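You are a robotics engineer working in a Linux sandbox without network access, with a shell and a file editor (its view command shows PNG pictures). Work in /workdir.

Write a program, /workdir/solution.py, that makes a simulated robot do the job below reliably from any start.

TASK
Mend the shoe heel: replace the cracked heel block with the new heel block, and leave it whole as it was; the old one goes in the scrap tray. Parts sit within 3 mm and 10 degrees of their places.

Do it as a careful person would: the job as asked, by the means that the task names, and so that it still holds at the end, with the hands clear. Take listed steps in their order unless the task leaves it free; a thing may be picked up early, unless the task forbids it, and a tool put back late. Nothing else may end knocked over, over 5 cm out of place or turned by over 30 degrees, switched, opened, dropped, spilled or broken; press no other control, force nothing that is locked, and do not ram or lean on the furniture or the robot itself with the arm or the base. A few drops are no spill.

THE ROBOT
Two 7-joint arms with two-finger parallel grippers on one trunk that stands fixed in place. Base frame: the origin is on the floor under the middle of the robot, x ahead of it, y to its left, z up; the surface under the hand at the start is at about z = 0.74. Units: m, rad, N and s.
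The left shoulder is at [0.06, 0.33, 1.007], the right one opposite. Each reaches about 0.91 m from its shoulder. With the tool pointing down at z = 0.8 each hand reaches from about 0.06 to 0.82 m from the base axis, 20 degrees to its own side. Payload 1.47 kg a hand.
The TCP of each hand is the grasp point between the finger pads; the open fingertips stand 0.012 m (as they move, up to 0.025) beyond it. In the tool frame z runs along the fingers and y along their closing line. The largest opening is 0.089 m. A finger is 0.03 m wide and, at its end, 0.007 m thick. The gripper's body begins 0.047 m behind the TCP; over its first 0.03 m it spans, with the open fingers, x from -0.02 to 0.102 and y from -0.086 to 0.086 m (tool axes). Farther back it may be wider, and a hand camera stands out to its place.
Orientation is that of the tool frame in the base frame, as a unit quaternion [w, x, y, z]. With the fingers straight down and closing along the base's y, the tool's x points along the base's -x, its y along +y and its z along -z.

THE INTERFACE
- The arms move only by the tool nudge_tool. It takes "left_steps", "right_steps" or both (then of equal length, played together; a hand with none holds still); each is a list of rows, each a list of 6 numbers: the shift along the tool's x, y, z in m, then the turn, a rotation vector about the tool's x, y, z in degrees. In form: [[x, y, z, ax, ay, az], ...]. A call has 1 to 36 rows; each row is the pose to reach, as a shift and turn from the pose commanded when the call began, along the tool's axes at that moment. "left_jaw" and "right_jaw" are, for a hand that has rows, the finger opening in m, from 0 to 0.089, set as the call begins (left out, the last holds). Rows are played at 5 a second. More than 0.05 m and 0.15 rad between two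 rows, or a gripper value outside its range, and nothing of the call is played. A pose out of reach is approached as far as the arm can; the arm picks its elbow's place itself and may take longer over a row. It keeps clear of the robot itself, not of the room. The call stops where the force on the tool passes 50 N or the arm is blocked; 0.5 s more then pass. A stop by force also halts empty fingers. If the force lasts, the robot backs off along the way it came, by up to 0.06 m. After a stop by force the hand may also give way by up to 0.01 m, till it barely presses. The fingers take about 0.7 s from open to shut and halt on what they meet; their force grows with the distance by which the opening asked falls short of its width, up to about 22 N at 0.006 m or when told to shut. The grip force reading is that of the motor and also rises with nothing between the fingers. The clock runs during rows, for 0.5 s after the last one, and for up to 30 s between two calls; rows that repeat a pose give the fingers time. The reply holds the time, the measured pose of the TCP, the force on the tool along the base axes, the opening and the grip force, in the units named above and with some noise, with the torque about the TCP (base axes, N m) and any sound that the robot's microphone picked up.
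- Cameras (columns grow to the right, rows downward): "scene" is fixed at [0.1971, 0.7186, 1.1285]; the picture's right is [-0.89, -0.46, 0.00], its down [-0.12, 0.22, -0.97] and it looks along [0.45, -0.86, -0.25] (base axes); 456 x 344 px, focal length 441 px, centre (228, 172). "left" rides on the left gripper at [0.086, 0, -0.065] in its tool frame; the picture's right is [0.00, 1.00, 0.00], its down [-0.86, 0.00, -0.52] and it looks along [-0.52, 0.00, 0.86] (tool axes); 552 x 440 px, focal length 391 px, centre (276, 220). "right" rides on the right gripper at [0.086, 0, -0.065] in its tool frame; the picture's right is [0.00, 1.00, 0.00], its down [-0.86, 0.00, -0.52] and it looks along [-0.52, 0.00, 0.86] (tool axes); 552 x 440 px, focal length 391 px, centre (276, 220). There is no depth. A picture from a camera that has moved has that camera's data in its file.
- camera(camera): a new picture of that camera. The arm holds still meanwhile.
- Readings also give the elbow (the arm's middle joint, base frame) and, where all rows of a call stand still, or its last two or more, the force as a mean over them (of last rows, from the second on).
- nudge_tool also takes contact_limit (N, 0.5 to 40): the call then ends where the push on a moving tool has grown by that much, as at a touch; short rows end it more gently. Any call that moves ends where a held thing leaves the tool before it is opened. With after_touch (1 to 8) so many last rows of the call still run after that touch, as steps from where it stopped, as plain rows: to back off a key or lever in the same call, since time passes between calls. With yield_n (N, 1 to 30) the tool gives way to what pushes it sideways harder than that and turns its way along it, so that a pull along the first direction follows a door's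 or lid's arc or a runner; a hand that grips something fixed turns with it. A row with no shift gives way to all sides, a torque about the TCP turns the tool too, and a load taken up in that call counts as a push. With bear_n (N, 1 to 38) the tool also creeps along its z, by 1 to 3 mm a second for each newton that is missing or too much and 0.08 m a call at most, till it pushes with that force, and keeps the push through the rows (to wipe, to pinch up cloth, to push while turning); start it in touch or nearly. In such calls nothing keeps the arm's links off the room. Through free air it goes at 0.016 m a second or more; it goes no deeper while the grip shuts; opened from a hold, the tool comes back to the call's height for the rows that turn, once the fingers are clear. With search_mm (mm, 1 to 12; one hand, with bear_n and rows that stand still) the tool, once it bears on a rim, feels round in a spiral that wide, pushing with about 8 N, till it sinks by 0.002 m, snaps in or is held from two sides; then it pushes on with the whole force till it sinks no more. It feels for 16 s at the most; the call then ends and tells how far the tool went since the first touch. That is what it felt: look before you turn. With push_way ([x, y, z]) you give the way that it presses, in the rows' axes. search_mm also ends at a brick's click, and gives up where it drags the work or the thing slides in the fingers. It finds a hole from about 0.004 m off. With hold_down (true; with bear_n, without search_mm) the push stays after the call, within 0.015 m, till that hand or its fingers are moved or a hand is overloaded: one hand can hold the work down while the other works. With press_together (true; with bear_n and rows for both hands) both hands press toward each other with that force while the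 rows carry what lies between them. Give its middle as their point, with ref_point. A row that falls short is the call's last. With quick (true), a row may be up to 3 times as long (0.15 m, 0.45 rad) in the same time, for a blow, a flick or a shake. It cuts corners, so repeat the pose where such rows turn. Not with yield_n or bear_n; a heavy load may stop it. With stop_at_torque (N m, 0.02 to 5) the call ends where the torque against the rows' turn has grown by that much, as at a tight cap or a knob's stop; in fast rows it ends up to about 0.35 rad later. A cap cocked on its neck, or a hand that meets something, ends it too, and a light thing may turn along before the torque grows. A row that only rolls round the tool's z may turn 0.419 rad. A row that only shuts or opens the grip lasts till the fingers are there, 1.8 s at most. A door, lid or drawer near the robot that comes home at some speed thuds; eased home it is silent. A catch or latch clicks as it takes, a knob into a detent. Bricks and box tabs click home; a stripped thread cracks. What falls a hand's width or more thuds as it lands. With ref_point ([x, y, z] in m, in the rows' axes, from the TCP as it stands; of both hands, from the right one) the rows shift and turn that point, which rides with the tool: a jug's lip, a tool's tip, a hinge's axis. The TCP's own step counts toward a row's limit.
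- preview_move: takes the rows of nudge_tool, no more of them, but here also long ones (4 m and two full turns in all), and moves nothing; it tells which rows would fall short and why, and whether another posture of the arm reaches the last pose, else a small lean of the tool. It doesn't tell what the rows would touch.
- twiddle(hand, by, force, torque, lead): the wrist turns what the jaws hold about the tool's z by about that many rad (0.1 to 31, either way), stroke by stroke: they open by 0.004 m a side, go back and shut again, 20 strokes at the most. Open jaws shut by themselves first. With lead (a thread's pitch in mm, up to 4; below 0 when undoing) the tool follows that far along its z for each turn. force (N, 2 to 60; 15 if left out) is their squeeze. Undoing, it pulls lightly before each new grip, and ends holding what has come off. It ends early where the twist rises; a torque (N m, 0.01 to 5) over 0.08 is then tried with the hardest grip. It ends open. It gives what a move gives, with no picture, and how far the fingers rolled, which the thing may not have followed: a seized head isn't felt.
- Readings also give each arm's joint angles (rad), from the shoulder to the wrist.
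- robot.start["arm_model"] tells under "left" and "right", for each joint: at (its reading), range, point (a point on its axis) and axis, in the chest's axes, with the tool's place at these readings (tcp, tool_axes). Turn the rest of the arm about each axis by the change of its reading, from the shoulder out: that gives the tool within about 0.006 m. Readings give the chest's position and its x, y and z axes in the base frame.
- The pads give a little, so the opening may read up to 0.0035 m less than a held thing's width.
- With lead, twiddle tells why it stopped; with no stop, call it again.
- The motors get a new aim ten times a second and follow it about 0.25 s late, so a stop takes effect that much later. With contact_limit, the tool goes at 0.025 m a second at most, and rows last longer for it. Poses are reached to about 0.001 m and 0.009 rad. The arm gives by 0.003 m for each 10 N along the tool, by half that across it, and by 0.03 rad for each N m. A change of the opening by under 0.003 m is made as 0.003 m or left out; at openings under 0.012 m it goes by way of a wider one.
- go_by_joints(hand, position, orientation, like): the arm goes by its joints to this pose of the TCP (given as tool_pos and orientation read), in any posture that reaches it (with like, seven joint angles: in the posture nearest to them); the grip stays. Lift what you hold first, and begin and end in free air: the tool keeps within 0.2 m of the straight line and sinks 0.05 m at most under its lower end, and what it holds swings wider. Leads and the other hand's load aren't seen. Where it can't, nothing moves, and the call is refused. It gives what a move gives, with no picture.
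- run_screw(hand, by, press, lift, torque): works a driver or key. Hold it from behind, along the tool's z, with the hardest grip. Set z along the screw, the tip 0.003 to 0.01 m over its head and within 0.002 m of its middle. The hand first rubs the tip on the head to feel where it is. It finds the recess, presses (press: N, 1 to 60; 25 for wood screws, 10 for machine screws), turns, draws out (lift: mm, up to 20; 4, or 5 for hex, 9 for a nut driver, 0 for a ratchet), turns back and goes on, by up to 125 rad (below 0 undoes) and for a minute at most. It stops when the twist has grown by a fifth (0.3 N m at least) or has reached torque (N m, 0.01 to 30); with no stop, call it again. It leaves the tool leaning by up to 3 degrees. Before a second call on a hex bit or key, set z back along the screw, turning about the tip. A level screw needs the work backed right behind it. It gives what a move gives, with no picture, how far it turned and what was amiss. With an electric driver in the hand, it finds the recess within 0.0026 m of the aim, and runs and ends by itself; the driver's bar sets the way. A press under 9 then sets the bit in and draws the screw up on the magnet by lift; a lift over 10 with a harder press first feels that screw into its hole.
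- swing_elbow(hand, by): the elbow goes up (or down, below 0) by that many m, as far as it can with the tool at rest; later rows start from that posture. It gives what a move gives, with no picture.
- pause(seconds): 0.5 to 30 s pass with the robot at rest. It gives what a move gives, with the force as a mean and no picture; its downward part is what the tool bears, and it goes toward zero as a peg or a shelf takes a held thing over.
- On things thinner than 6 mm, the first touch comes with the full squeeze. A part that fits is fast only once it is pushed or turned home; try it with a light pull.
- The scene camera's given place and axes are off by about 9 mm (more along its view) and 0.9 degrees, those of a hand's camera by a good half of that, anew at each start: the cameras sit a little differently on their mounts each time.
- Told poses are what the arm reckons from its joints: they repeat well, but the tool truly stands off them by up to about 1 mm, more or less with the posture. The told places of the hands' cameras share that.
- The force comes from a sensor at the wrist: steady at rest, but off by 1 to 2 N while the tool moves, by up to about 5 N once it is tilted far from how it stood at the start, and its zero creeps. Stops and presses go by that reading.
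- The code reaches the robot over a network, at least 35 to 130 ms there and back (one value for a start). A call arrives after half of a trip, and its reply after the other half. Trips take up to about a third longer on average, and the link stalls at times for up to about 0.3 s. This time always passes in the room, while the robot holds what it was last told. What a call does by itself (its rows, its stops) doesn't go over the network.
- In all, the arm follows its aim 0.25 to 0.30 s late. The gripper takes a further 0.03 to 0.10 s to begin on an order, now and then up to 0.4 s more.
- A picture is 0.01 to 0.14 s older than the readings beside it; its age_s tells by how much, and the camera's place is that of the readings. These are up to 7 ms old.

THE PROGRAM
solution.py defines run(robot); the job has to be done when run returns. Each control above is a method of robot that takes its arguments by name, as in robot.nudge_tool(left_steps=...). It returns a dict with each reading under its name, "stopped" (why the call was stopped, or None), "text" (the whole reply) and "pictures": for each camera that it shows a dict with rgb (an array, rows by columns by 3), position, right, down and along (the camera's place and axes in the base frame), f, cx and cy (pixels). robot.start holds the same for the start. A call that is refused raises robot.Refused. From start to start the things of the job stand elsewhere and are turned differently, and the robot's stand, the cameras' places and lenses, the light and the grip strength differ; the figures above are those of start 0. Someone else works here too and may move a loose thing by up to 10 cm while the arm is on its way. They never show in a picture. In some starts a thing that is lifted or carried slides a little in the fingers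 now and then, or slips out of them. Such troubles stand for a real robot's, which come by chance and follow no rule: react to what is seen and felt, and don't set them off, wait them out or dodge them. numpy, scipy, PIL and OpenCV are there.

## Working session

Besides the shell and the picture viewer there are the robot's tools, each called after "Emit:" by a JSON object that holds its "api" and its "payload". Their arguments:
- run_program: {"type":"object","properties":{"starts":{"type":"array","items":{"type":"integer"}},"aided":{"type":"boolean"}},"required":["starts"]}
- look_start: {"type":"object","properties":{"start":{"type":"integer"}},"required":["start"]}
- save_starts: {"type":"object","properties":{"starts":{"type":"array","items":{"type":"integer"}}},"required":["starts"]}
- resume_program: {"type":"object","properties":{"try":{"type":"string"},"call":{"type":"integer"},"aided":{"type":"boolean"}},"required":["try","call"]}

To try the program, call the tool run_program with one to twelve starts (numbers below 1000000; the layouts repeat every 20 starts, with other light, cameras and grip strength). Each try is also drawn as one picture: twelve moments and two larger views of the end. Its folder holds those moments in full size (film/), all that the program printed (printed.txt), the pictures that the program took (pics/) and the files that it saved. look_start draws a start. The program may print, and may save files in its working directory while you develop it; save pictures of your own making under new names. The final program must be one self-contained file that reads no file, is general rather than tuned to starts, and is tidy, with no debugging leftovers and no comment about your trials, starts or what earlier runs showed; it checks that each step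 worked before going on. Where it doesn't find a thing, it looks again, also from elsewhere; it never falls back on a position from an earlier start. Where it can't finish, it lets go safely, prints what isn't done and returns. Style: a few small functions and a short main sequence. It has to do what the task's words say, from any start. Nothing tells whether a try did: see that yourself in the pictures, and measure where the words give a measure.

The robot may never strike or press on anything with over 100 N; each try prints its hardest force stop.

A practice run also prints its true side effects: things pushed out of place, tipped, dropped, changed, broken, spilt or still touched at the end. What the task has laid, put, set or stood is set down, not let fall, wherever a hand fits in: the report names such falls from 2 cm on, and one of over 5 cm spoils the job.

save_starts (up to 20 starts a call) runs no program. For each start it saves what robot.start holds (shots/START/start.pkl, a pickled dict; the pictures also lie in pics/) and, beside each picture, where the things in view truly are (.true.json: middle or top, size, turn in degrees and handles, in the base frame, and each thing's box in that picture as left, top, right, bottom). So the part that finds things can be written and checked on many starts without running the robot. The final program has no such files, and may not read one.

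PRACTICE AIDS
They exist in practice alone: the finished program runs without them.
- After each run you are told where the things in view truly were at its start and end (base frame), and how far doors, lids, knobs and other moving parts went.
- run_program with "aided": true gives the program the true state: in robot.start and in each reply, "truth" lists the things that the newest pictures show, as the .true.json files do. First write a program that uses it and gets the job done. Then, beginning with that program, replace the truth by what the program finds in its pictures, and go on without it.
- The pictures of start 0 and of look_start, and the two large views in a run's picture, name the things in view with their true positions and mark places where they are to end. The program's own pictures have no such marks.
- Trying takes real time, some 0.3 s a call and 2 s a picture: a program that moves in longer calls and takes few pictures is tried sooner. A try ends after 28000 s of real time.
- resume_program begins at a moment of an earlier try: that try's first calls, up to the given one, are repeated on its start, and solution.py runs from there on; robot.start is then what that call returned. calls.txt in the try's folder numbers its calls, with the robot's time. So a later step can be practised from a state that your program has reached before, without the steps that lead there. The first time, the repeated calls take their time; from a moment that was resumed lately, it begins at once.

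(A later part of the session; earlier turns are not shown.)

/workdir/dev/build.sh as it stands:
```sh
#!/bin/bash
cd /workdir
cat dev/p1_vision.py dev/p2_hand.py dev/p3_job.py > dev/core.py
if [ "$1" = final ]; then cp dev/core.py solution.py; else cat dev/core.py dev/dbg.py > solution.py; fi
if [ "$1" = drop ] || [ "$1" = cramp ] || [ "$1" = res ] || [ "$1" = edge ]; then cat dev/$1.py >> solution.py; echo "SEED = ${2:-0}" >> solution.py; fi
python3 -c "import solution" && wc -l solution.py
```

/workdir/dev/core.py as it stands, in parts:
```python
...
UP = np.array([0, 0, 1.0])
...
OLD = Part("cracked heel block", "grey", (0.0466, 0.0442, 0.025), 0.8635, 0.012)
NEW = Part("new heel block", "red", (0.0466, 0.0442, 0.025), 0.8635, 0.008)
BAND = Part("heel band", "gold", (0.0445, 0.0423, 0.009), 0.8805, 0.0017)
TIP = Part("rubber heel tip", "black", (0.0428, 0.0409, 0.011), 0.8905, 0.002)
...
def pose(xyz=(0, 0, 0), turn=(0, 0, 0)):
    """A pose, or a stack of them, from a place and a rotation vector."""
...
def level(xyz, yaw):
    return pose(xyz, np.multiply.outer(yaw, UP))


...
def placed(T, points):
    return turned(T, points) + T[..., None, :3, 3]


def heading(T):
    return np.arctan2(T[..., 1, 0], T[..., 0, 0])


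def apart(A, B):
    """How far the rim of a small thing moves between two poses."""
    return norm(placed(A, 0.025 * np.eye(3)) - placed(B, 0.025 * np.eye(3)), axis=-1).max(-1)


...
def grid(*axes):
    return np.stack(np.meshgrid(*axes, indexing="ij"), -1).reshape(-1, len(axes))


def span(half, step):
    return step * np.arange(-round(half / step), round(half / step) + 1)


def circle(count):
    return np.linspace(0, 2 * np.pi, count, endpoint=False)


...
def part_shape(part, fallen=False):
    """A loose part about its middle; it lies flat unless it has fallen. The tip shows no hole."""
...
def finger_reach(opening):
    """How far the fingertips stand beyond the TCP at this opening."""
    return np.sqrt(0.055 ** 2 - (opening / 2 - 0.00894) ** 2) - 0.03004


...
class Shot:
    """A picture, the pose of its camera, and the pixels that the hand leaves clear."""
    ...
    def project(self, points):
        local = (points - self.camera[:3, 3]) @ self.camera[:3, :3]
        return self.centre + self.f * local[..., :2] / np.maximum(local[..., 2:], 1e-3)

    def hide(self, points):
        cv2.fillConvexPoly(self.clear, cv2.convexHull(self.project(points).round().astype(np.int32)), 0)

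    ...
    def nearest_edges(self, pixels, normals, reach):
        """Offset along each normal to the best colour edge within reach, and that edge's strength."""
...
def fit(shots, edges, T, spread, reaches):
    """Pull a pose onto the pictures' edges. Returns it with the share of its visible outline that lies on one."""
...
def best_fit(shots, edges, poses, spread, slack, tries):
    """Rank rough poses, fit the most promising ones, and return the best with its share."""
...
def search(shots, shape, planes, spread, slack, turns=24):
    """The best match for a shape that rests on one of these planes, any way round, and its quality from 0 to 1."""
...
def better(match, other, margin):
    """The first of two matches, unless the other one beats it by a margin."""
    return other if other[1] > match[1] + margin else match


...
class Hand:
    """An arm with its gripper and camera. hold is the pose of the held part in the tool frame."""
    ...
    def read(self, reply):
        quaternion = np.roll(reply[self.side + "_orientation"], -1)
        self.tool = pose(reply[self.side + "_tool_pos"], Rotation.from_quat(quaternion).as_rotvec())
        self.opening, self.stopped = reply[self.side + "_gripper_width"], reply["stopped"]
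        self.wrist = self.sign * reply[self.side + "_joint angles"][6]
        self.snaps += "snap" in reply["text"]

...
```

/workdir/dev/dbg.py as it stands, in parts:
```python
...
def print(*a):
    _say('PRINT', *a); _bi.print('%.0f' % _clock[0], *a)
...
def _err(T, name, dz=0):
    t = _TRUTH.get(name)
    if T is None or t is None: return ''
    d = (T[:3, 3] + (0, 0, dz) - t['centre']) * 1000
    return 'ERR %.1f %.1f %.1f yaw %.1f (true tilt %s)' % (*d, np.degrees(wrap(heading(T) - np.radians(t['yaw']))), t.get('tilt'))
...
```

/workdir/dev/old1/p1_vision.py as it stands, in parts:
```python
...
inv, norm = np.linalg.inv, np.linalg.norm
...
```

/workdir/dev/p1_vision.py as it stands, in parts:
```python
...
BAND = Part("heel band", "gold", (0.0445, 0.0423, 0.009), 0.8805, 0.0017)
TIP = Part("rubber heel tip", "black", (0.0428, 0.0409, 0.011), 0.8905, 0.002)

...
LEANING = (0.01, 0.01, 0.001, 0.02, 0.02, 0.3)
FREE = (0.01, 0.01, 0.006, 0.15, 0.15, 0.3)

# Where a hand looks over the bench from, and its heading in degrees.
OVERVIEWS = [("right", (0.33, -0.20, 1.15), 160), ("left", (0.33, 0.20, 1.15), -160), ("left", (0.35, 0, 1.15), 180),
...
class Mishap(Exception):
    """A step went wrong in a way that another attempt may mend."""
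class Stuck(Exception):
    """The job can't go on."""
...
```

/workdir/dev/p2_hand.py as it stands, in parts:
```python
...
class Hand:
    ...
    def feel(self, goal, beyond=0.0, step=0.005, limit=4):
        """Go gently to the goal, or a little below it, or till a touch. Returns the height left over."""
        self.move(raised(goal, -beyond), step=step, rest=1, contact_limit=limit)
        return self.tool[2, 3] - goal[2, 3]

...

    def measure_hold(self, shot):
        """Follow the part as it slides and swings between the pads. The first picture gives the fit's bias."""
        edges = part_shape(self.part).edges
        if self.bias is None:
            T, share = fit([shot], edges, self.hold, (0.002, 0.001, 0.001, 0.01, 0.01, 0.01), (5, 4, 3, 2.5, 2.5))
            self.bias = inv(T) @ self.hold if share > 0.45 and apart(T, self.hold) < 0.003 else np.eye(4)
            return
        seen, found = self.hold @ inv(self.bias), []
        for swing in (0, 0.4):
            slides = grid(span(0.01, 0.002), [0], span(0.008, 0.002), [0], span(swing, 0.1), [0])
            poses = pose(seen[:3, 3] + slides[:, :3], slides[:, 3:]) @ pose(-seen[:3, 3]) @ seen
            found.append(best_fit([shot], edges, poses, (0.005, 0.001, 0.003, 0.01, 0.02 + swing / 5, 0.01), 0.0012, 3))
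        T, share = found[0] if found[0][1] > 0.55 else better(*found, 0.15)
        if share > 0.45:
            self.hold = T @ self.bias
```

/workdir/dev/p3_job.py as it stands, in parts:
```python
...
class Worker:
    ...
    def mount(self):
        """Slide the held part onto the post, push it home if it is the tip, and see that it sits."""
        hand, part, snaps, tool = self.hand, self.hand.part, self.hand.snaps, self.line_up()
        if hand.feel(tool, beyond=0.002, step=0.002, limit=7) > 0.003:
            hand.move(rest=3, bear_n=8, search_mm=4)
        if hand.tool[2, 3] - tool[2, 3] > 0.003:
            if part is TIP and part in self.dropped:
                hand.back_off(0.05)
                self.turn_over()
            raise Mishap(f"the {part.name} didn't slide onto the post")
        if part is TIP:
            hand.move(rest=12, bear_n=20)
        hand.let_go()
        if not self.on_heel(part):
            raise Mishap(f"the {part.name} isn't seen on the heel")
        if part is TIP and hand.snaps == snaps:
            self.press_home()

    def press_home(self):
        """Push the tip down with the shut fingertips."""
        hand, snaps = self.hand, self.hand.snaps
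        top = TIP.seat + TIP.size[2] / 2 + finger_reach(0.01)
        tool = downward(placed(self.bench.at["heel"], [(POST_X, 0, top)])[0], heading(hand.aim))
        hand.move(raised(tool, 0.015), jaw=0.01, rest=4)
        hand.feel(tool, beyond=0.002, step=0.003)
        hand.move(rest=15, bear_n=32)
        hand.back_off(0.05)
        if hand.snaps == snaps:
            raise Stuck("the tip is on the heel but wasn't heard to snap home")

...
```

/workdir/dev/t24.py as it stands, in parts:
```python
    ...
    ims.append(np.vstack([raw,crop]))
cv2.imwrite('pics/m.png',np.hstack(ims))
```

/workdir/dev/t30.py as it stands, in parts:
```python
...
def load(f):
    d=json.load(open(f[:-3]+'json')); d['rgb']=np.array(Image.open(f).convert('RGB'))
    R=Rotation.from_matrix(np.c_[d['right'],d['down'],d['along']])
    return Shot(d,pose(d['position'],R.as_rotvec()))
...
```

```bash
cd /workdir && cat > dev/t36.py <<'EOF'
# true miss at each mount, in tool axes, split in heel error and hold error
import glob,re,sys,pickle,numpy as np
sys.path.insert(0,'dev')
from core import *
P={p.name:p for p in (OLD,NEW,BAND,TIP)}
rows=[]
for f in sorted(glob.glob('runs/0[123]*/log.txt')):
    if int(f[5:8])<int(sys.argv[1]): continue
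    L=open(f).read().split('\n'); K=None
    for i,l in enumerate(L):
        m=re.search(r'LOOK #(\d+)',l)
        if m: k=int(m.group(1))
        if "'contact_limit': 7" in l:
            K=K or pickle.load(open(f[:-3]+'pkl','rb'))
            left=float(re.search(r'left (\S+) mm',L[i+1]).group(1))
            e=K[k]; tr={t['name']:t for t in e['truth'] or [] if 'centre' in t}
            if e['part'] not in tr or 'heel lift' not in tr: continue
            part=P[e['part']]; k0=k
            while K[k0-1]['part'] and apart(K[k0-1]['tool'],e['tool'])<0.0005: k0-=1
            heel=[x for x in K[k0]['found'] if x[3]=='heel'][0][1]
            he=(heel@pose(UP*0.885))[:3,3]-(*tr['heel lift']['centre'][:2],0.885)
            pe=(e['tool']@e['hold_after'])[:3,3]-tr[part.name]['centre']
            R=level((0,0,0),heading(e['tool']))[:3,:3]
            rows.append((f[5:-8],part.colour,left,he@R*1000,pe@R*1000,(he-pe)@R*1000))
for c in ('red','gold','black'):
    for j,n in ((3,'heel'),(4,'hold'),(5,'miss')):
        a=np.array([r[j] for r in rows if r[1]==c and abs(r[4][2])<5]); print(c,n,len(a),'mean',a.mean(0).round(2),'sd',a.std(0).round(2))
for r in rows:
    if r[2]>2.5 or norm(r[5][:2])>2: print(r[0],r[1],r[2],*[x.round(1) for x in r[3:]])
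EOF
python3 dev/t36.py 17
```

```text
red heel 56 mean [0.63 0.09 0.3 ] sd [0.57 0.49 0.39]
red hold 56 mean [ 0.05 -0.    0.  ] sd [0.64 0.46 0.53]
red miss 56 mean [0.58 0.09 0.3 ] sd [0.52 0.48 0.49]
gold heel 53 mean [0.61 0.08 0.06] sd [0.59 0.61 0.44]
gold hold 53 mean [0.58 0.06 0.43] sd [0.68 0.52 0.69]
gold miss 53 mean [ 0.03  0.02 -0.37] sd [0.71 0.48 0.64]
black heel 50 mean [ 0.51  0.03 -0.1 ] sd [0.61 0.6  0.48]
black hold 50 mean [-0.52 -0.03 -0.71] sd [0.82 0.5  0.83]
black miss 50 mean [1.02 0.06 0.61] sd [0.88 0.49 0.75]
018_start40 red 35.8 [0.8 0.3 0.2] [ 0.2 -0.3 -0.1] [0.6 0.6 0.2]
018_start47 red 34.8 [ 0.7 -0.8  0.5] [-0.1 -0.7 -0. ] [ 0.7 -0.1  0.5]
018_start47 black 4.6 [1.5 0.3 0.1] [ 0.4 -0.4 -0.7] [1.1 0.8 0.7]
021_start51 black -0.5 [ 1.  -1.   0.1] [-0.7  0.3 -1.9] [ 1.7 -1.3  2. ]
021_start55 gold 11.0 [ 1.5  0.3 -0.1] [ 0.   0.5 -1. ] [ 1.5 -0.2  0.9]
021_start55 black -0.1 [ 0.4 -0.3 -0.2] [-2.3  0.2 -1.9] [ 2.7 -0.5  1.7]
022_start60 gold 12.3 [ 0.9 -0.2  0.2] [ 0.1 -0.5  1.4] [ 0.9  0.3 -1.2]
023_start66 red 36.5 [0.7 0.4 0.5] [-0.6 -0.4  0.2] [1.3 0.8 0.3]
023_start67 gold 1.6 [-0.1  0.2 -0.2] [ 2.1 -0.2  1.4] [-2.2  0.3 -1.6]
023_start68 gold 10.7 [0.4 0.5 0. ] [ 0.4 -0.4 -0. ] [0.  0.9 0.1]
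023_start69 red 40.3 [2.  0.5 0.9] [1.6 0.8 0.4] [ 0.4 -0.3  0.5]
028_start80 gold 10.8 [ 1.6 -0.2 -0.2] [ 1.   0.1 -0.4] [ 0.6 -0.4  0.1]
028_start80 black 0.0 [ 1.5 -0.9 -0.1] [-0.8 -0.9 -2.1] [2.3 0.1 2. ]
028_start89 black 0.7 [ 1.   0.5 -0.5] [-1.2  0.6 -0.7] [ 2.2 -0.1  0.2]
029_start90 black -0.4 [1.2 0.8 0.6] [-0.9  0.5 -1.3] [2.1 0.3 1.9]
029_start94 black 3.1 [0.8 0.5 0.7] [ 2.4 -0.3  2.2] [-1.6  0.8 -1.5]
029_start97 black 15.4 [-0.2 -0.7 -0.1] [-0.7 -1.4 10.4] [  0.6   0.7 -10.5]
029_start97 black 0.0 [ 0.8 -0.5  0. ] [-1.3 -0.7 -1.5] [2.1 0.2 1.5]
029_start99 gold 11.7 [0.7 0.2 0.2] [0.6 0.8 0.8] [ 0.2 -0.6 -0.6]
030_start90 black 3.1 [1.4 0.8 0.6] [-1.4  0.4 -1. ] [2.8 0.5 1.7]
030_start92 black -0.4 [-0.  -1.2 -0.8] [-2.2 -1.5 -2.1] [2.2 0.3 1.3]
030_start98 black 2.7 [0.6 1.1 1.7] [-1.4  1.1 -0. ] [ 2.  -0.1  1.7]
```

```bash
cd /workdir && cat > dev/t37.py <<'EOF'
# replay variants of measure_hold against the truth
import sys, pickle, glob, numpy as np, os
sys.path.insert(0,'/workdir/dev')
from core import *
P={p.name:p for p in (OLD,NEW,BAND,TIP)}
if not os.path.exists('dev/seqs.pkl'):
    seqs=[]
    for f in sorted(glob.glob('runs/0[123]*/log.pkl')):
        if int(f[5:8])<17: continue
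        L=pickle.load(open(f,'rb')); prev=None
        for i,e in enumerate(L):
            if not e['part'] or 'hold_after' not in e or not e['truth']: prev=None; continue
            if prev!=(e['part'],e['side']): seqs.append([]); prev=(e['part'],e['side'])
            t=[t for t in e['truth'] if t['name']==e['part'] and 'centre' in t]
            seqs[-1].append(dict(run=f[5:-8],i=i,part=e['part'],pic=e['pic'],mount=e['mount'],opening=e['opening'],tool=e['tool'],hold=e['hold'],after=e['hold_after'],truth=t[0] if t else None))
    seqs=[s for s in seqs if len(s)>1 and s[0]['truth']]
    pickle.dump(seqs,open('dev/seqs.pkl','wb'))
seqs=pickle.load(open('dev/seqs.pkl','rb'))
def shot_of(e):
    shot=Shot(e['pic'],e['mount'])
    for s in (1,-1):
        across = s*(e['opening']/2+np.array([-0.0005,0.016]))
        shot.hide(grid((-0.016,0.018),across,(-0.04,finger_reach(e['opening'])-0.001)))
    return shot
def true_hold(e): return placed(inv(e['tool']),np.array([e['truth']['centre']]))[0]
def evaluate(method,name,sel=slice(None)):
    rows=[]
    for s in seqs[sel]:
        h=Hand.__new__(Hand); h.part=P[s[0]['part']]; h.hold=s[0]['hold']; h.bias=None
        for k,e in enumerate(s):
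            method(h,shot_of(e))
            if not e['truth']: continue
            err=h.hold[:3,3]-true_hold(e)
            if k==0: e0=err; t0=true_hold(e); tilt0=e['truth'].get('tilt',0); continue
            slip=norm(true_hold(e)-t0)
            tilt=np.degrees(np.arccos(min(1,abs((e['tool']@h.hold)[2,2])))); tt=e['truth'].get('tilt',0); tt=min(tt,180-tt)
            rows.append((e['run'],e['i'],h.part.colour,slip*1000,(err-e0)*1000,tilt-tt,(h.hold[:3,3]-s[0]['hold'][:3,3])*1000))
    for c in ('grey','red','gold','black'):
        for lab,lo,hi in (('still',0,2.2),('slid',2.2,100)):
            r=[x for x in rows if x[2]==c and lo<=x[3]<hi]
            if not r: continue
            a=np.array([x[4] for x in r]); m=np.array([x[6] for x in r]); t=np.array([x[5] for x in r])
            print(name,c,lab,len(r),'err mean',a.mean(0).round(2),'sd',a.std(0).round(2),'max',abs(a).max(0).round(1),'tilt rms %.1f'%np.sqrt((t**2).mean()), ('moved mean %s sd %s'%(m.mean(0).round(2),m.std(0).round(2)) if lab=='still' else ''))
    return rows
if __name__=='__main__':
    print(len(seqs),sum(map(len,seqs)))
    import time; t=time.time()
    rows=evaluate(Hand.measure_hold,'now'); print(time.time()-t)
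    pickle.dump(rows,open('dev/rows_now.pkl','wb'))
EOF
python3 dev/t37.py; ls -la dev/seqs.pkl; df -h . | tail -1
```

```text
414 904
now grey still 99 err mean [ 0.27 -0.05  0.  ] sd [1.11 0.68 0.63] max [7.2 1.7 2.2] tilt rms 0.5 moved mean [ 0.16 -0.02 -0.11] sd [0.94 0.1  0.44]
now grey slid 21 err mean [0.48 0.25 0.05] sd [0.93 1.   0.67] max [2.4 2.6 1.5] tilt rms 0.5 
now red still 80 err mean [-0.07  0.01  0.01] sd [0.69 0.56 0.79] max [1.8 1.7 4.5] tilt rms 0.4 moved mean [-0.07  0.    0.1 ] sd [0.19 0.07 0.49]
now red slid 15 err mean [ 0.27 -0.01 -0.17] sd [1.34 0.59 0.51] max [3.  1.1 1.2] tilt rms 0.5 
now gold still 121 err mean [ 0.16 -0.04 -0.21] sd [0.88 0.55 0.84] max [5.7 1.6 3.1] tilt rms 0.6 moved mean [ 0.07  0.02 -0.12] sd [0.74 0.14 0.59]
now gold slid 20 err mean [ 0.96 -0.16 -1.28] sd [1.36 0.73 1.27] max [5.9 2.9 6. ] tilt rms 1.8 
now black still 127 err mean [-1.27 -0.02  0.76] sd [0.81 0.5  0.64] max [3.2 1.7 2.1] tilt rms 1.0 moved mean [-1.32  0.01  1.1 ] sd [0.76 0.08 0.49]
now black slid 7 err mean [-0.58 -0.27  0.48] sd [1.71 0.35 1.75] max [3.7 1.  3.8] tilt rms 2.0 
39.63941049575806
-rw-r--r-- 1 agent agent 659558056 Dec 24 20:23 dev/seqs.pkl
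/dev/vda        252G  7.6G   74G  10% /
```

```bash
cd /workdir && cat > dev/t38.py <<'EOF'
import sys; sys.path.insert(0,'/workdir/dev')
from t37 import *
def make(spread=(0.005,0.001,0.003,0.01,0.02,0.01),margin=0.05,reps=1,tol=0.003):
    def mh(self, shot):
        edges = part_shape(self.part).edges
        reaches=(5,4,3,2.5,2.5,2.5)
        T, share = fit([shot], edges, self.hold, spread, reaches)
        if self.bias is None:
            self.bias = inv(T) @ self.hold if share > 0.45 and apart(T, self.hold) < tol else np.eye(4)
            self.first=share
            return
        found=[]
        for swing in (0, 0.4):
            slides = grid(span(0.01, 0.002), [0], span(0.008, 0.002), [0], span(swing, 0.1), [0])
            poses = pose(self.hold[:3, 3] + slides[:, :3], slides[:, 3:]) @ pose(-self.hold[:3, 3]) @ self.hold
            found.append(best_fit([shot], edges, poses, (0.005, 0.001, 0.003, 0.01, 0.02 + swing / 5, 0.01), 0.0012, 3))
        other = found[0] if found[0][1] > 0.55 else better(*found, 0.15)
        T, share = better((T,share),other,margin)
        if share > 0.45:
            self.hold = T @ self.bias
            for _ in range(reps-1):
                self.hold = fit([shot], edges, self.hold, spread, reaches[2:])[0] @ self.bias
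    return mh
if __name__=='__main__':
    k=sys.argv[1]
    if k=='a':
        rows=evaluate(make(),'B'); pickle.dump(rows,open('dev/rows_B.pkl','wb'))
    if k=='b':
        rows=evaluate(make(reps=4),'B4'); pickle.dump(rows,open('dev/rows_B4.pkl','wb'))
EOF
python3 dev/t38.py a > /tmp/a.txt & python3 dev/t38.py b > /tmp/b.txt; wait; cat /tmp/a.txt /tmp/b.txt
```

```text
B grey still 99 err mean [ 0.26 -0.04  0.02] sd [1.1  0.68 0.65] max [7.2 1.7 2.2] tilt rms 0.5 moved mean [ 0.16 -0.02 -0.09] sd [0.95 0.1  0.46]
B grey slid 21 err mean [0.5  0.25 0.01] sd [0.91 0.99 0.66] max [2.3 2.5 1.5] tilt rms 0.6 
B red still 80 err mean [-0.08  0.01  0.02] sd [0.69 0.56 0.79] max [1.8 1.7 4.5] tilt rms 0.4 moved mean [-0.09  0.    0.12] sd [0.2  0.08 0.49]
B red slid 15 err mean [ 0.31 -0.01 -0.15] sd [1.34 0.59 0.56] max [3.  1.1 1.2] tilt rms 0.6 
B gold still 121 err mean [ 0.02 -0.05 -0.08] sd [0.86 0.54 0.81] max [5.7 1.6 2. ] tilt rms 0.6 moved mean [-0.07  0.    0.02] sd [0.75 0.13 0.55]
B gold slid 20 err mean [ 0.53 -0.15 -0.87] sd [0.82 0.72 0.63] max [1.9 2.9 2.1] tilt rms 1.2 
B black still 127 err mean [-0.76 -0.03  0.23] sd [0.92 0.5  0.76] max [3.  1.7 2.2] tilt rms 0.6 moved mean [-0.81 -0.    0.57] sd [0.88 0.09 0.58]
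B black slid 7 err mean [ 0.14 -0.27 -0.24] sd [1.66 0.4  1.73] max [2.9 1.  3. ] tilt rms 1.5 
B4 grey still 99 err mean [ 0.27 -0.04  0.  ] sd [1.1  0.68 0.66] max [7.2 1.7 2.2] tilt rms 0.6 moved mean [ 0.17 -0.02 -0.1 ] sd [0.96 0.1  0.48]
B4 grey slid 21 err mean [ 0.25  0.28 -0.14] sd [1.41 0.97 0.74] max [4.6 2.5 2.3] tilt rms 1.1 
B4 red still 80 err mean [-0.08  0.01  0.01] sd [0.69 0.56 0.8 ] max [1.9 1.7 4.4] tilt rms 0.5 moved mean [-0.08  0.01  0.11] sd [0.22 0.08 0.49]
B4 red slid 15 err mean [ 0.25 -0.01 -0.07] sd [1.37 0.6  0.63] max [3.  1.1 1.3] tilt rms 0.5 
B4 gold still 121 err mean [ 0.14 -0.04 -0.21] sd [1.06 0.55 1.07] max [5.9 1.6 4.1] tilt rms 1.0 moved mean [ 0.06  0.01 -0.12] sd [0.97 0.17 0.88]
B4 gold slid 20 err mean [-0.32 -0.17 -0.13] sd [0.98 0.72 0.92] max [2.6 2.9 2.4] tilt rms 1.0 
B4 black still 127 err mean [-0.88 -0.03  0.36] sd [0.99 0.52 0.91] max [3.6 1.9 2.6] tilt rms 1.2 moved mean [-0.93  0.    0.7 ] sd [0.95 0.16 0.78]
B4 black slid 7 err mean [-0.1  -0.21 -0.02] sd [1.46 0.51 1.71] max [2.1 1.  3.2] tilt rms 1.2 
```

```bash
cd /workdir && cat > dev/t39.py <<'EOF'
import sys; sys.path.insert(0,'/workdir/dev')
from t37 import *
ims=[]; res={0:[],1:[]}
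edges=part_shape(TIP).edges
for s in seqs:
    if s[0]['part']!=TIP.name: continue
    for k,e in enumerate(s[:2]):
        if not e['truth'] or norm(true_hold(e)-true_hold(s[0]))>0.002: continue
        shot=shot_of(e); T=s[0]['hold']
        px,n,sc,seen=shot.edges(edges,T)
        miss,st=shot.nearest_edges(px,n,3)
        c=shot.project(T[None,:3,3])[0]; out=np.sign(((px-c)*n).sum(1))
        res[k].append(np.where(seen&(st>6),miss*out/sc*1000,np.nan))
        if len(ims)<6 and s[0]['i']>20 and len(s)>1:
            im=e['pic']['rgb'][...,::-1]; im=(255*(im/255.)**0.6).astype(np.uint8); x0,y0=int(c[0]-95),int(c[1]-70)
            im=cv2.resize(im[y0:y0+140,x0:x0+190],None,fx=3,fy=3,interpolation=cv2.INTER_CUBIC)
            for p in px[seen]: cv2.circle(im,tuple(int(v) for v in ((p-(x0,y0)+0.5)*3).round()),1,(255,255,0),-1)
            ims.append(im)
cv2.imwrite('pics/m.png',np.vstack([np.hstack(ims[i:i+2]) for i in (0,2,4)]))
import warnings; warnings.simplefilter('ignore')
for k in (0,1):
    a=np.array(res[k]); m=np.nanmedian(a,0); n=np.isfinite(a).mean(0)
    print('look',k,len(a))
    for name,sl in (('top arc',slice(0,20)),('top front',slice(20,32)),('top fl',slice(32,46)),('bot arc',slice(46,66)),('bot front',slice(66,78)),('bot fl',slice(78,92)),('corner',slice(92,None))):
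        print('  ',name,' '.join('%.1f'%x if f>0.2 else '.' for x,f in zip(m[sl],n[sl])))
EOF
python3 dev/t39.py
```

```text
look 0 125
   top arc . . -0.2 -0.4 -0.3 -0.2 -0.1 -0.0 0.0 0.0 0.0 0.1 0.0 -0.1 -0.2 -0.2 -0.4 -0.2 . .
   top front . . . . . . . . . . . .
   top fl . . . . . . . . . . . . . .
   bot arc . . . . . . . . . . . . . . . . . . . .
   bot front 0.1 0.1 0.1 0.1 0.1 0.1 0.1 0.2 0.2 0.2 0.2 0.2
   bot fl . . . . . . . . . . . . . .
   corner . .
look 1 117
   top arc . . -0.2 -0.5 -0.3 -0.2 -0.1 -0.0 0.0 -0.0 0.0 0.0 -0.0 -0.1 -0.2 -0.3 -0.4 . . .
   top front . . . . . . . . . . . .
   top fl . . . . . . . . . . . . . .
   bot arc . . . . . . . . . . . . . . . . . . . .
   bot front -0.1 -0.1 -0.1 -0.1 -0.1 -0.0 -0.0 -0.0 -0.0 -0.0 -0.0 -0.0
   bot fl . . . . . . . . . . . . . .
   corner . .
```

View /workdir/pics/m.png

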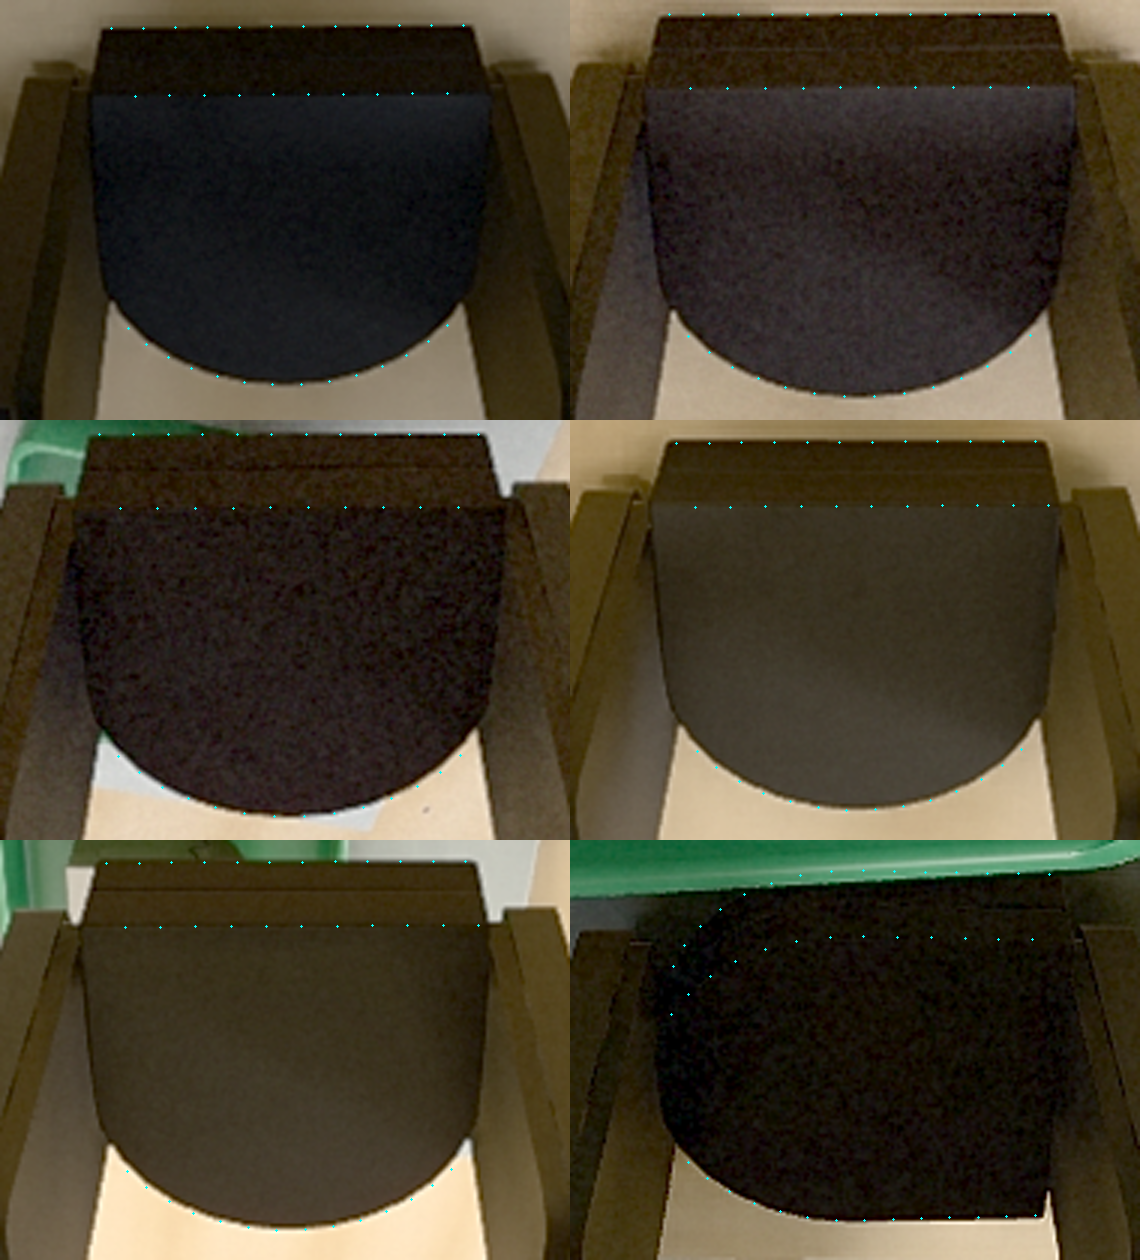

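```bash
cd /workdir && cat > dev/t40.py <<'EOF'
import sys; sys.path.insert(0,'/workdir/dev')
from t37 import *
import warnings; warnings.simplefilter('ignore')
for s in seqs:
    t0=true_hold(s[0]); last=t0
    for e in s[1:]:
        if e['truth'] and norm(true_hold(e)-last)>0.0025:
            print(e['run'][:3]+e['run'][9:],P[e['part']].colour[:4],((true_hold(e)-last)*1000).round(0).astype(int),e['truth'].get('tilt'),'tool %.0f'%np.degrees(np.arccos(-e['tool'][2,2])),end=' | '); last=true_hold(e)
print()
for part in (OLD,NEW,BAND,TIP):
    edges=part_shape(part).edges; res=[]
    for s in seqs:
        if s[0]['part']!=part.name: continue
        e=s[1]
        if not e['truth'] or norm(true_hold(e)-true_hold(s[0]))>0.0015 or abs(s[0]['hold'][0,0])<0.9 or s[0]['hold'][2,2]>0: continue
        shot=shot_of(e); T=s[0]['hold']
        px,n,sc,seen=shot.edges(edges,T)
        miss,st=shot.nearest_edges(px,n,3)
        # outward in-plane displacement that gives this miss
        out=np.r_[edges[:20,2],edges[20:46,2],edges[46:66,2],edges[66:,2]]
        g=((shot.project(placed(T,edges[:,0]+1e-3*out))-px)*n).sum(1)
        res.append(np.where(seen&(st>6)&(abs(g)>0.5),miss/g,np.nan))
    a=np.array(res); m=np.nanmedian(a,0); n=np.isfinite(a).mean(0)
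    print(part.name,len(a))
    for name,sl in (('top arc',slice(0,20)),('top front',slice(20,32)),('top fl',slice(32,46)),('bot arc',slice(46,66)),('bot front',slice(66,78)),('bot fl',slice(78,92))):
        print('  ',name,' '.join('%.1f'%x if f>0.12 else '.' for x,f in zip(m[sl],n[sl])))
EOF
python3 dev/t40.py
```

```text
0170 blac [-5  0  1] 0 tool 0 | 01726 blac [-5  1  1] 1 tool 0 | 01726 red [-2  1  6] 10 tool 0 | 01840 gold [-4  0  0] 3 tool 0 | 01840 grey [0 1 2] 90 tool nan | 01847 red [3 0 1] 3 tool 0 | 01849 grey [-7 -1  0] 3 tool 0 | 02152 gold [-4  0  0] 4 tool 1 | 02152 red [-6  1  1] 2 tool 0 | 02153 blac [-13   0   0] 2 tool 0 | 02155 red [-4 -1  1] 4 tool 0 | 02155 blac [-6  0  0] 0 tool 0 | 02245 gold [-7 -1  0] 3 tool 0 | 02256 red [-3  0  0] 0 tool 0 | 02260 gold [-5  0  1] 4 tool nan | 02261 red [ 3 -1 14] 21 tool 0 | 02261 blac [-4  1  1] 0 tool 0 | 02366 red [-5  1  7] 14 tool 0 | 02366 gold [-3  0  0] 3 tool 0 | 02367 gold [-4  0  1] 3 tool 0 | 02368 grey [-1  0 10] 16 tool 0 | 02369 gold [-5  0  1] 1 tool 0 | 02369 grey [-3  0 -1] 2 tool 0 | 02369 red [ 6 -1  0] 1 tool 0 | 027115 grey [ 1 -2  0] 1 tool 1 | 027115 red [-3  0  1] 0 tool 0 | 027115 gold [-1  2  0] 180 tool 0 | 02882 red [0 0 8] 90 tool 0 | 02882 red [-3  1  1] 4 tool 0 | 02882 gold [-2  0  1] 2 tool 0 | 02886 grey [2 0 2] 90 tool 0 | 02990 grey [-3  0  1] 2 tool 0 | 02992 blac [-1  0  5] 8 tool 0 | 02992 red [-3 -1  1] 3 tool 1 | 02994 gold [-6  0  1] 3 tool 0 | 02994 blac [-11   0   1] 3 tool 0 | 03090 grey [-7  0  0] 2 tool 0 | 03092 grey [1 1 4] 90 tool 0 | 03092 gold [-4 -1  1] 1 tool 3 | 03092 red [ 1  0 11] 18 tool 0 | 03094 gold [-3  0  1] 2 tool 0 | 03094 gold [-4 -1  1] 6 tool 1 | 03098 grey [-2  1  2] 180 tool 0 | 03098 grey [-2 -2  1] 180 tool 0 | 03098 gold [-4  1  1]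 5 tool 0 | 03099 grey [-7 -1  0] 3 tool 0 | 03099 grey [-5  0  0] 2 tool 0 | 
cracked heel block 44
   top arc . . -0.0 -0.1 0.0 0.1 -0.0 0.1 0.2 0.1 0.2 0.2 0.2 0.1 0.2 0.1 0.0 -0.1 . .
   top front . -0.1 -0.2 -0.2 -0.1 -0.1 -0.1 -0.2 -0.2 -0.3 -0.2 .
   top fl . . . . . . . . . . . . . .
   bot arc . . . . . . . . . . . . . . . . . . . .
   bot front 0.1 0.1 0.1 0.1 0.1 0.1 0.1 0.1 0.2 0.2 0.1 0.1
   bot fl . . . . . . . . . . . . . .
new heel block 71
   top arc . . -0.2 -0.1 0.0 0.1 -0.1 -0.0 0.1 -0.1 -0.1 0.0 -0.1 -0.1 0.0 0.0 -0.1 -0.1 . .
   top front 0.1 -0.1 0.1 -0.1 0.0 -0.2 -0.0 -0.1 -0.1 -0.2 -0.3 -0.0
   top fl . . . . . -0.3 -0.1 . . . . . -0.3 -0.1
   bot arc . . 0.2 -0.0 -0.1 -0.1 -0.2 -0.2 -0.0 -0.2 -0.2 -0.1 -0.1 -0.2 -0.1 -0.1 -0.1 0.0 . .
   bot front -0.0 -0.0 0.0 0.0 0.0 -0.0 0.0 0.0 0.0 -0.0 -0.0 -0.0
   bot fl . . . . . . . . . . . . . .
heel band 104
   top arc . . -0.2 -0.1 0.0 0.1 0.0 0.1 0.2 0.1 0.1 0.2 0.1 0.1 0.1 0.1 0.0 -0.2 . .
   top front -0.2 -0.2 -0.1 -0.1 -0.0 -0.1 -0.1 -0.1 -0.1 -0.2 -0.3 -0.3
   top fl . . . . . . . . . . . . . .
   bot arc . . . . . . . . . . . . . . . . . . . .
   bot front -0.0 0.0 -0.0 0.0 -0.0 0.0 -0.0 0.0 0.0 0.0 0.0 0.0
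   bot fl . . . . . . . . . . . . . .
rubber heel tip 110
   top arc . . -0.2 -0.5 -0.3 -0.3 -0.2 -0.1 0.0 -0.0 0.0 0.1 -0.0 -0.2 -0.3 -0.4 -0.5 -0.2 . .
   top front . . . . 0.1 0.1 . . . . . .
   top fl . . . . . . . . . . . . . .
   bot arc . . . . . . . . . . . . . . . . . . . .
   bot front -0.1 -0.1 -0.1 -0.1 -0.1 -0.0 -0.1 -0.1 -0.1 -0.0 -0.0 -0.1
   bot fl . . . . . . . . . . . . . .
```

```bash
cd /workdir && cat > dev/t41.py <<'EOF'
import sys; sys.path.insert(0,'/workdir/dev')
from t37 import *
import t37, core
def make(spread=(0.005,0.001,0.001,0.01,0.02,0.01),margin=0.05,zs=0.003):
    def mh(self, shot):
        edges = part_shape(self.part).edges
        reaches=(5,4,3,2.5,2.5,2.5)
        T, share = fit([shot], edges, self.hold, spread, reaches)
        if self.bias is None:
            self.bias = inv(T) @ self.hold if share > 0.45 and apart(T, self.hold) < 0.003 else np.eye(4)
            return
        best=(T,share)
        for swing,sink,m in ((0,0,margin),(0,0.008,margin),(0.4,0.008,0.15)):
            if swing and best[1]>0.55: break
            slides = grid(span(0.014 if not sink else 0.01, 0.002), [0], span(sink, 0.002), [0], span(swing, 0.1), [0])
            poses = pose(self.hold[:3, 3] + slides[:, :3], slides[:, 3:]) @ pose(-self.hold[:3, 3]) @ self.hold
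            best=better(best,best_fit([shot], edges, poses, (0.005, 0.001, 0.003 if sink else 0.001, 0.01, 0.02 + swing / 5, 0.01), 0.0012, 3),m)
        T, share = best
        if share > 0.45:
            self.hold = T @ self.bias
    return mh
def narrow(w):
    tip=TIP._replace(size=(0.0428,w,0.011)); P[tip.name]=tip; core.TIP=tip
if __name__=='__main__':
    k=sys.argv[1]
    if k=='a':
        rows=evaluate(make(),'C'); pickle.dump(rows,open('dev/rows_C.pkl','wb'))
    else:
        t37.seqs=[s for s in seqs if s[0]['part']==TIP.name]
        for w in (0.0402,0.0398):
            narrow(w); evaluate(Hand.measure_hold,'now %s'%w); evaluate(make(),'C %s'%w)
EOF
python3 dev/t41.py a > /tmp/a.txt & python3 dev/t41.py b > /tmp/b.txt; wait; cat /tmp/a.txt /tmp/b.txt
```

```text
C grey still 99 err mean [ 0.25 -0.05  0.03] sd [1.1  0.68 0.63] max [7.1 1.7 2.1] tilt rms 0.5 moved mean [ 0.14 -0.02 -0.08] sd [0.93 0.1  0.42]
C grey slid 21 err mean [ 0.75  0.25 -0.15] sd [0.96 1.   0.92] max [2.8 2.5 2. ] tilt rms 0.6 
C red still 80 err mean [-0.08  0.01  0.01] sd [0.69 0.56 0.76] max [1.8 1.7 4. ] tilt rms 0.4 moved mean [-0.08  0.    0.11] sd [0.22 0.07 0.44]
C red slid 15 err mean [ 0.35 -0.01 -0.22] sd [1.33 0.59 0.52] max [3.  1.1 1.3] tilt rms 0.6 
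C gold still 121 err mean [-0.   -0.05 -0.05] sd [0.83 0.54 0.71] max [5.9 1.6 1.9] tilt rms 0.6 moved mean [-0.09  0.    0.04] sd [0.74 0.13 0.39]
C gold slid 20 err mean [ 0.45 -0.16 -0.79] sd [0.75 0.72 0.59] max [1.7 2.9 1.8] tilt rms 1.2 
C black still 127 err mean [-0.54 -0.04  0.02] sd [0.8  0.5  0.64] max [2.7 1.7 2.4] tilt rms 0.7 moved mean [-0.6  -0.    0.36] sd [0.76 0.1  0.42]
C black slid 7 err mean [ 0.08 -0.23 -0.19] sd [1.29 0.46 1.38] max [2.6 1.  2.8] tilt rms 1.2 
now 0.0402 black still 127 err mean [-1.04 -0.04  0.53] sd [0.77 0.5  0.61] max [3.  1.7 1.9] tilt rms 0.9 moved mean [-1.09 -0.    0.88] sd [0.69 0.08 0.41]
now 0.0402 black slid 7 err mean [-0.27 -0.27  0.14] sd [1.06 0.37 1.14] max [1.9 1.  2.2] tilt rms 1.2 
C 0.0402 black still 127 err mean [-0.5  -0.04 -0.03] sd [0.74 0.5  0.58] max [2.6 1.7 2.3] tilt rms 0.7 moved mean [-0.55 -0.    0.31] sd [0.65 0.09 0.35]
C 0.0402 black slid 7 err mean [ 0.12 -0.29 -0.24] sd [0.98 0.41 1.06] max [1.7 1.  1.8] tilt rms 0.9 
now 0.0398 black still 127 err mean [-0.88 -0.04  0.36] sd [0.71 0.5  0.57] max [2.7 1.6 2. ] tilt rms 0.9 moved mean [-0.93 -0.    0.71] sd [0.64 0.08 0.38]
now 0.0398 black slid 7 err mean [-0.2  -0.32  0.07] sd [0.87 0.37 0.96] max [1.6 1.1 1.7] tilt rms 1.0 
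C 0.0398 black still 127 err mean [-0.52 -0.03 -0.01] sd [0.75 0.5  0.6 ] max [2.6 1.6 2.5] tilt rms 0.7 moved mean [-0.57 -0.    0.34] sd [0.67 0.08 0.37]
C 0.0398 black slid 7 err mean [ 0.04 -0.32 -0.17] sd [1.   0.35 1.04] max [1.9 1.  1.9] tilt rms 0.9 
```

```bash
cd /workdir && grep -h "search_mm" runs/0[123]*/log.txt | sed -e 's/.*search_mm/S/' -e 's/ j7.*E \[[^]]*\]//' | cut -c1-330 | tail -22; grep -n "search" runs/023_start69/calls.txt | cut -c1-400 | head
```

```text
S': 3} [0.5008, 0.0325, 0.884] F [0.0, 0.3, 1.1] w 0.0443 j7 109 stopped in row 3 (right hand): it sank and bears again, or is held from two sides; the com ['the right tool went since the first touch: [0.0008, -0.0035, -0.0393]']
S': 3} [0.6386, 0.1925, 0.8827] F [0.7, 0.4, 0.0] w 0.0444 j7 -41 stopped in row 3 (left hand): it sank and bears again, or is held from two sides; the comm ['the left tool went since the first touch: [-0.0014, 0.0, 0.0003]']
S': 3} [0.5319, -0.0019, 0.8839] F [1.1, 1.1, 0.9] w 0.0439 j7 -105 stopped in row 3 (right hand): it sank and bears again, or is held from two sides; the com ['the right tool went since the first touch: [-0.0009, 0.0009, 0.0002]', 'stops so far: 1, the hardest at 50 N']
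S': 3} [0.5322, 0.0043, 0.8789] F [0.2, 0.5, 1.8] w 0.0439 j7 -100 stopped in row 3 (right hand): it sank and bears again, or is held from two sides; the com ['the right tool went since the first touch: [-0.0028, 0.0113, -0.0161]', 'stops so far: 1, the hardest at 50 N']
S': 3} [0.5363, -0.123, 0.9014] F [1.0, -0.3, 0.5] w 0.0429 j7 -52 stopped in row 3 (left hand): it sank and bears again, or is held from two sides; the comm ['the left tool went since the first touch: [-0.0003, 0.0013, 0.0]']
S': 3} [0.6485, 0.1289, 0.9002] F [0.4, -0.5, 0.6] w 0.0428 j7 -78 stopped in row 3 (left hand): it sank and bears again, or is held from two sides; the comm ['the left tool went since the first touch: [-0.001, 0.0034, -0.0144]']
S': 3} [0.5353, -0.1232, 0.8823] F [1.2, 0.1, 0.5] w 0.0443 stopped in row 3 (right hand): it sank and bears again, or is held from two sides; the com ['the right tool went since the first touch: [-0.001, -0.001, 0.0003]']
S': 3} [0.4834, 0.0211, 0.8827] F [0.7, 0.0, 0.2] w 0.0445 stopped in row 3 (right hand): it sank and bears again, or is held from two sides; the com ['the right tool went since the first touch: [-0.0004, -0.0007, 0.0]']
S': 3} [0.4815, 0.017, 0.9108] F [-0.1, -0.8, -1.7] w 0.0411 stopped in row 3 (left hand): it sank and bears again, or is held from two sides; the comm ['the left tool went since the first touch: [-0.0024, -0.0049, -0.0048]', 'heard: snap']
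S': 3} [0.5952, 0.1243, 0.9012] F [0.3, -0.1, 0.9] w 0.0444 stopped in row 3 (left hand): it sank and bears again, or is held from two sides; the comm ['the left tool went since the first touch: [-0.0009, 0.0009, 0.0001]']
S': 3} [0.5356, -0.1234, 0.9015] F [-0.2, -0.1, 0.4] w 0.0429 stopped in row 3 (left hand): it sank and bears again, or is held from two sides; the comm ['the left tool went since the first touch: [-0.0001, 0.0003, -0.0111]']
S': 3} [0.633, 0.1127, 0.8823] F [-0.7, 0.3, 0.8] w 0.0443 stopped in row 3 (left hand): it sank and bears again, or is held from two sides; the comm ['the left tool went since the first touch: [0.0001, 0.0004, -0.0364]']
S': 3} [0.543, 0.0735, 0.9016] F [1.4, 0.0, 0.3] w 0.0429 stopped in row 3 (left hand): it sank and bears again, or is held from two sides; the comm ['the left tool went since the first touch: [-0.0016, 0.0006, 0.0005]']
S': 3} [0.5322, -0.0002, 0.9263] F [-2.7, -0.3, 7.8] w 0.0444  ['the right tool went since the first touch: [-0.0001, 0.0034, -0.0008]']
S': 4} [0.6497, 0.1294, 0.8807] F [-0.1, -0.2, 0.2] w 0.0444 stopped in row 3 (left hand): it sank and bears again, or is held from two sides; the comm ['the left tool went since the first touch: [0.0, 0.0004, -0.0364]']
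S': 4} [0.6482, 0.1285, 0.9006] F [2.3, 0.5, -0.2] w 0.0428 stopped in row 3 (left hand): it sank and bears again, or is held from two sides; the comm ['the left tool went since the first touch: [-0.0011, 0.0001, 0.0003]']
S': 4} [0.5348, -0.1231, 0.9009] F [1.8, -0.3, -0.2] w 0.0429 stopped in row 3 (left hand): it sank and bears again, or is held from two sides; the comm ['the left tool went since the first touch: [-0.0013, 0.001, 0.0]']
S': 4} [0.4855, -0.0127, 0.9119] F [-2.0, -0.3, -0.5] w 0.0413 stopped in row 3 (left hand): it sank and bears again, or is held from two sides; the comm ['the left tool went since the first touch: [0.0001, -0.0002, -0.0012]', 'heard: snap']
S': 4} [0.6402, -0.024, 0.911] F [-2.2, -8.3, 6.9] w 0.042  ['the right tool went since the first touch: [-0.0008, 0.0017, -0.0003]']
S': 4} [0.515, 0.1267, 0.9009] F [-2.4, 1.0, 9.8] w 0.0428  ['the left tool went since the first touch: [-0.0011, -0.0004, -0.0007]']
S': 4} [0.6104, 0.0844, 0.9106] F [-3.5, 0.7, 0.4] w 0.0412 stopped in row 3 (left hand): it sank and bears again, or is held from two sides; the comm ['the left tool went since the first touch: [0.0003, 0.0024, -0.0046]', 'heard: snap']
```

```bash
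cd /workdir && python3 - <<'EOF'
import re
p='dev/p2_hand.py'; s=open(p).read()
a=s.index('    def measure_hold'); 
s=s[:a]+'''    def measure_hold(self, shot):
        """Follow the part as it slides, sinks or swings between the pads. The first picture gives the fit's bias."""
        edges, hold = part_shape(self.part).edges, self.hold
        T, share = fit([shot], edges, hold, SLIDING, (5, 4, 3, 2.5, 2.5, 2.5))
        if self.bias is None:
            self.bias = inv(T) @ hold if share > 0.45 and apart(T, hold) < 0.003 else np.eye(4)
            return
        for sink, swing, margin in [(0, 0, 0.05), (0.008, 0, 0.05), (0.008, 0.4, 0.15)]:
            if not swing or share < 0.55:
                slides = grid(span(0.012, 0.002), [0], span(sink, 0.002), [0], span(swing, 0.1), [0])
                poses = pose(hold[:3, 3] + slides[:, :3], slides[:, 3:]) @ pose(-hold[:3, 3]) @ hold
                spread = np.add(SLIDING, (0, 0, sink / 4, 0, swing / 5, 0))
                T, share = better((T, share), best_fit([shot], edges, poses, spread, 0.0012, 3), margin)
        if share > 0.45:
            self.hold = T @ self.bias
'''
open(p,'w').write(s)
p='dev/p1_vision.py'; s=open(p).read()
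s=s.replace("FREE = (0.01, 0.01, 0.006, 0.15, 0.15, 0.3)\n","FREE = (0.01, 0.01, 0.006, 0.15, 0.15, 0.3)\nSLIDING = (0.005, 0.001, 0.001, 0.01, 0.02, 0.01)\n")
s=s.replace("(0.0428, 0.0409, 0.011)","(0.0428, 0.0403, 0.011)")
open(p,'w').write(s)
p='dev/p3_job.py'; s=open(p).read()
s=s.replace("""        if hand.feel(tool, beyond=0.002, step=0.002, limit=7) > 0.003:
""","""        if hand.feel(tool, beyond=0.002, step=0.002, limit=7) > 0.003 or part is TIP:
""")
s=s.replace("""raise Stuck("the tip is on the heel but wasn't heard to snap home")""","""raise Mishap("the tip wasn't heard to snap home")""")
open(p,'w').write(s)
p='dev/dbg.py'; s=open(p).read()
s=s.replace("d = (T[:3, 3] + (0, 0, dz) - t['centre']) * 1000","d = (T[:3, 3] + dz * T[:3, 2] - t['centre']) * 1000")
open(p,'w').write(s)
EOF
dev/build.sh && python3 dev/t37.py
```

```text
1180 solution.py
414 904
now grey still 99 err mean [ 0.25 -0.05  0.03] sd [1.1  0.68 0.63] max [7.1 1.7 2.1] tilt rms 0.5 moved mean [ 0.14 -0.02 -0.08] sd [0.93 0.1  0.42]
now grey slid 21 err mean [ 0.75  0.25 -0.15] sd [0.96 1.   0.92] max [2.8 2.5 2. ] tilt rms 0.5 
now red still 80 err mean [-0.08  0.01  0.01] sd [0.69 0.56 0.76] max [1.8 1.7 4. ] tilt rms 0.4 moved mean [-0.08  0.    0.11] sd [0.22 0.07 0.44]
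now red slid 15 err mean [ 0.35 -0.01 -0.22] sd [1.33 0.59 0.52] max [3.  1.1 1.3] tilt rms 0.6 
now gold still 121 err mean [-0.   -0.05 -0.05] sd [0.83 0.54 0.71] max [5.9 1.6 1.9] tilt rms 0.6 moved mean [-0.09  0.    0.04] sd [0.74 0.13 0.39]
now gold slid 20 err mean [ 0.45 -0.16 -0.79] sd [0.75 0.72 0.59] max [1.7 2.9 1.8] tilt rms 1.2 
now black still 127 err mean [-0.51 -0.04 -0.02] sd [0.74 0.5  0.59] max [2.6 1.8 2.3] tilt rms 0.7 moved mean [-0.56 -0.01  0.32] sd [0.65 0.09 0.35]
now black slid 7 err mean [ 0.13 -0.26 -0.26] sd [1.02 0.4  1.1 ] max [1.9 1.  1.9] tilt rms 0.9 
34.43160843849182
```

```bash
cd /workdir && python3 - <<'EOF'
import pickle,numpy as np
for r in pickle.load(open('dev/rows_now.pkl','rb')):
    if np.abs(r[4]).max()>2.4: print(r[0],r[1],r[2],'slip %.1f'%r[3],r[4].round(1),'tilt err %.1f'%r[5],'moved',r[6].round(1))
EOF
```

```text
021_start53 6 black slip 1.3 [-2.6 -0.1  0.7] tilt err 0.8 moved [-1.4 -0.1  0.7]
022_start56 25 red slip 3.1 [ 3.  -0.1  0.2] tilt err 0.3 moved [-0.1 -0.   0. ]
023_start66 21 red slip 9.0 [ 2.9 -0.8  0.6] tilt err -0.9 moved [-2.3  0.   7.8]
023_start77 45 black slip 2.0 [-2.5  0.5  0.1] tilt err 0.4 moved [-0.6 -0.   0.6]
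027_start115 11 gold slip 0.9 [ 5.9 -1.   0.2] tilt err -0.9 moved [ 6.1 -0.1  0.3]
027_start115 16 grey slip 2.6 [-0.8  2.5  0.5] tilt err -0.7 moved [-0.   0.1  0.1]
027_start115 26 red slip 2.9 [ 2.6 -0.4 -1.3] tilt err 0.2 moved [ 0.   0.  -0.1]
027_start115 31 gold slip 2.7 [ 1.7 -2.9 -1.2] tilt err 1.5 moved [ 0.7 -0.4 -0.9]
028_start82 32 red slip 0.7 [ 0.9 -0.4  4. ] tilt err 0.3 moved [1.3 0.1 3.7]
028_start86 28 grey slip 0.5 [-3.3  0.3  1.8] tilt err 0.1 moved [-3.1  0.   2.1]
028_start86 29 grey slip 0.7 [-3.4  0.6  2.1] tilt err 0.6 moved [-3.1 -0.1  2.2]
029_start99 39 grey slip 0.8 [ 3.  -0.5  1.9] tilt err 0.5 moved [2.8 0.1 1.3]
030_start92 37 grey slip 0.4 [7.1 0.4 0.3] tilt err -0.1 moved [7.4 0.2 0.2]
030_start98 31 grey slip 3.2 [ 2.8 -1.   1.9] tilt err 0.4 moved [ 0.6 -0.   3.9]
```

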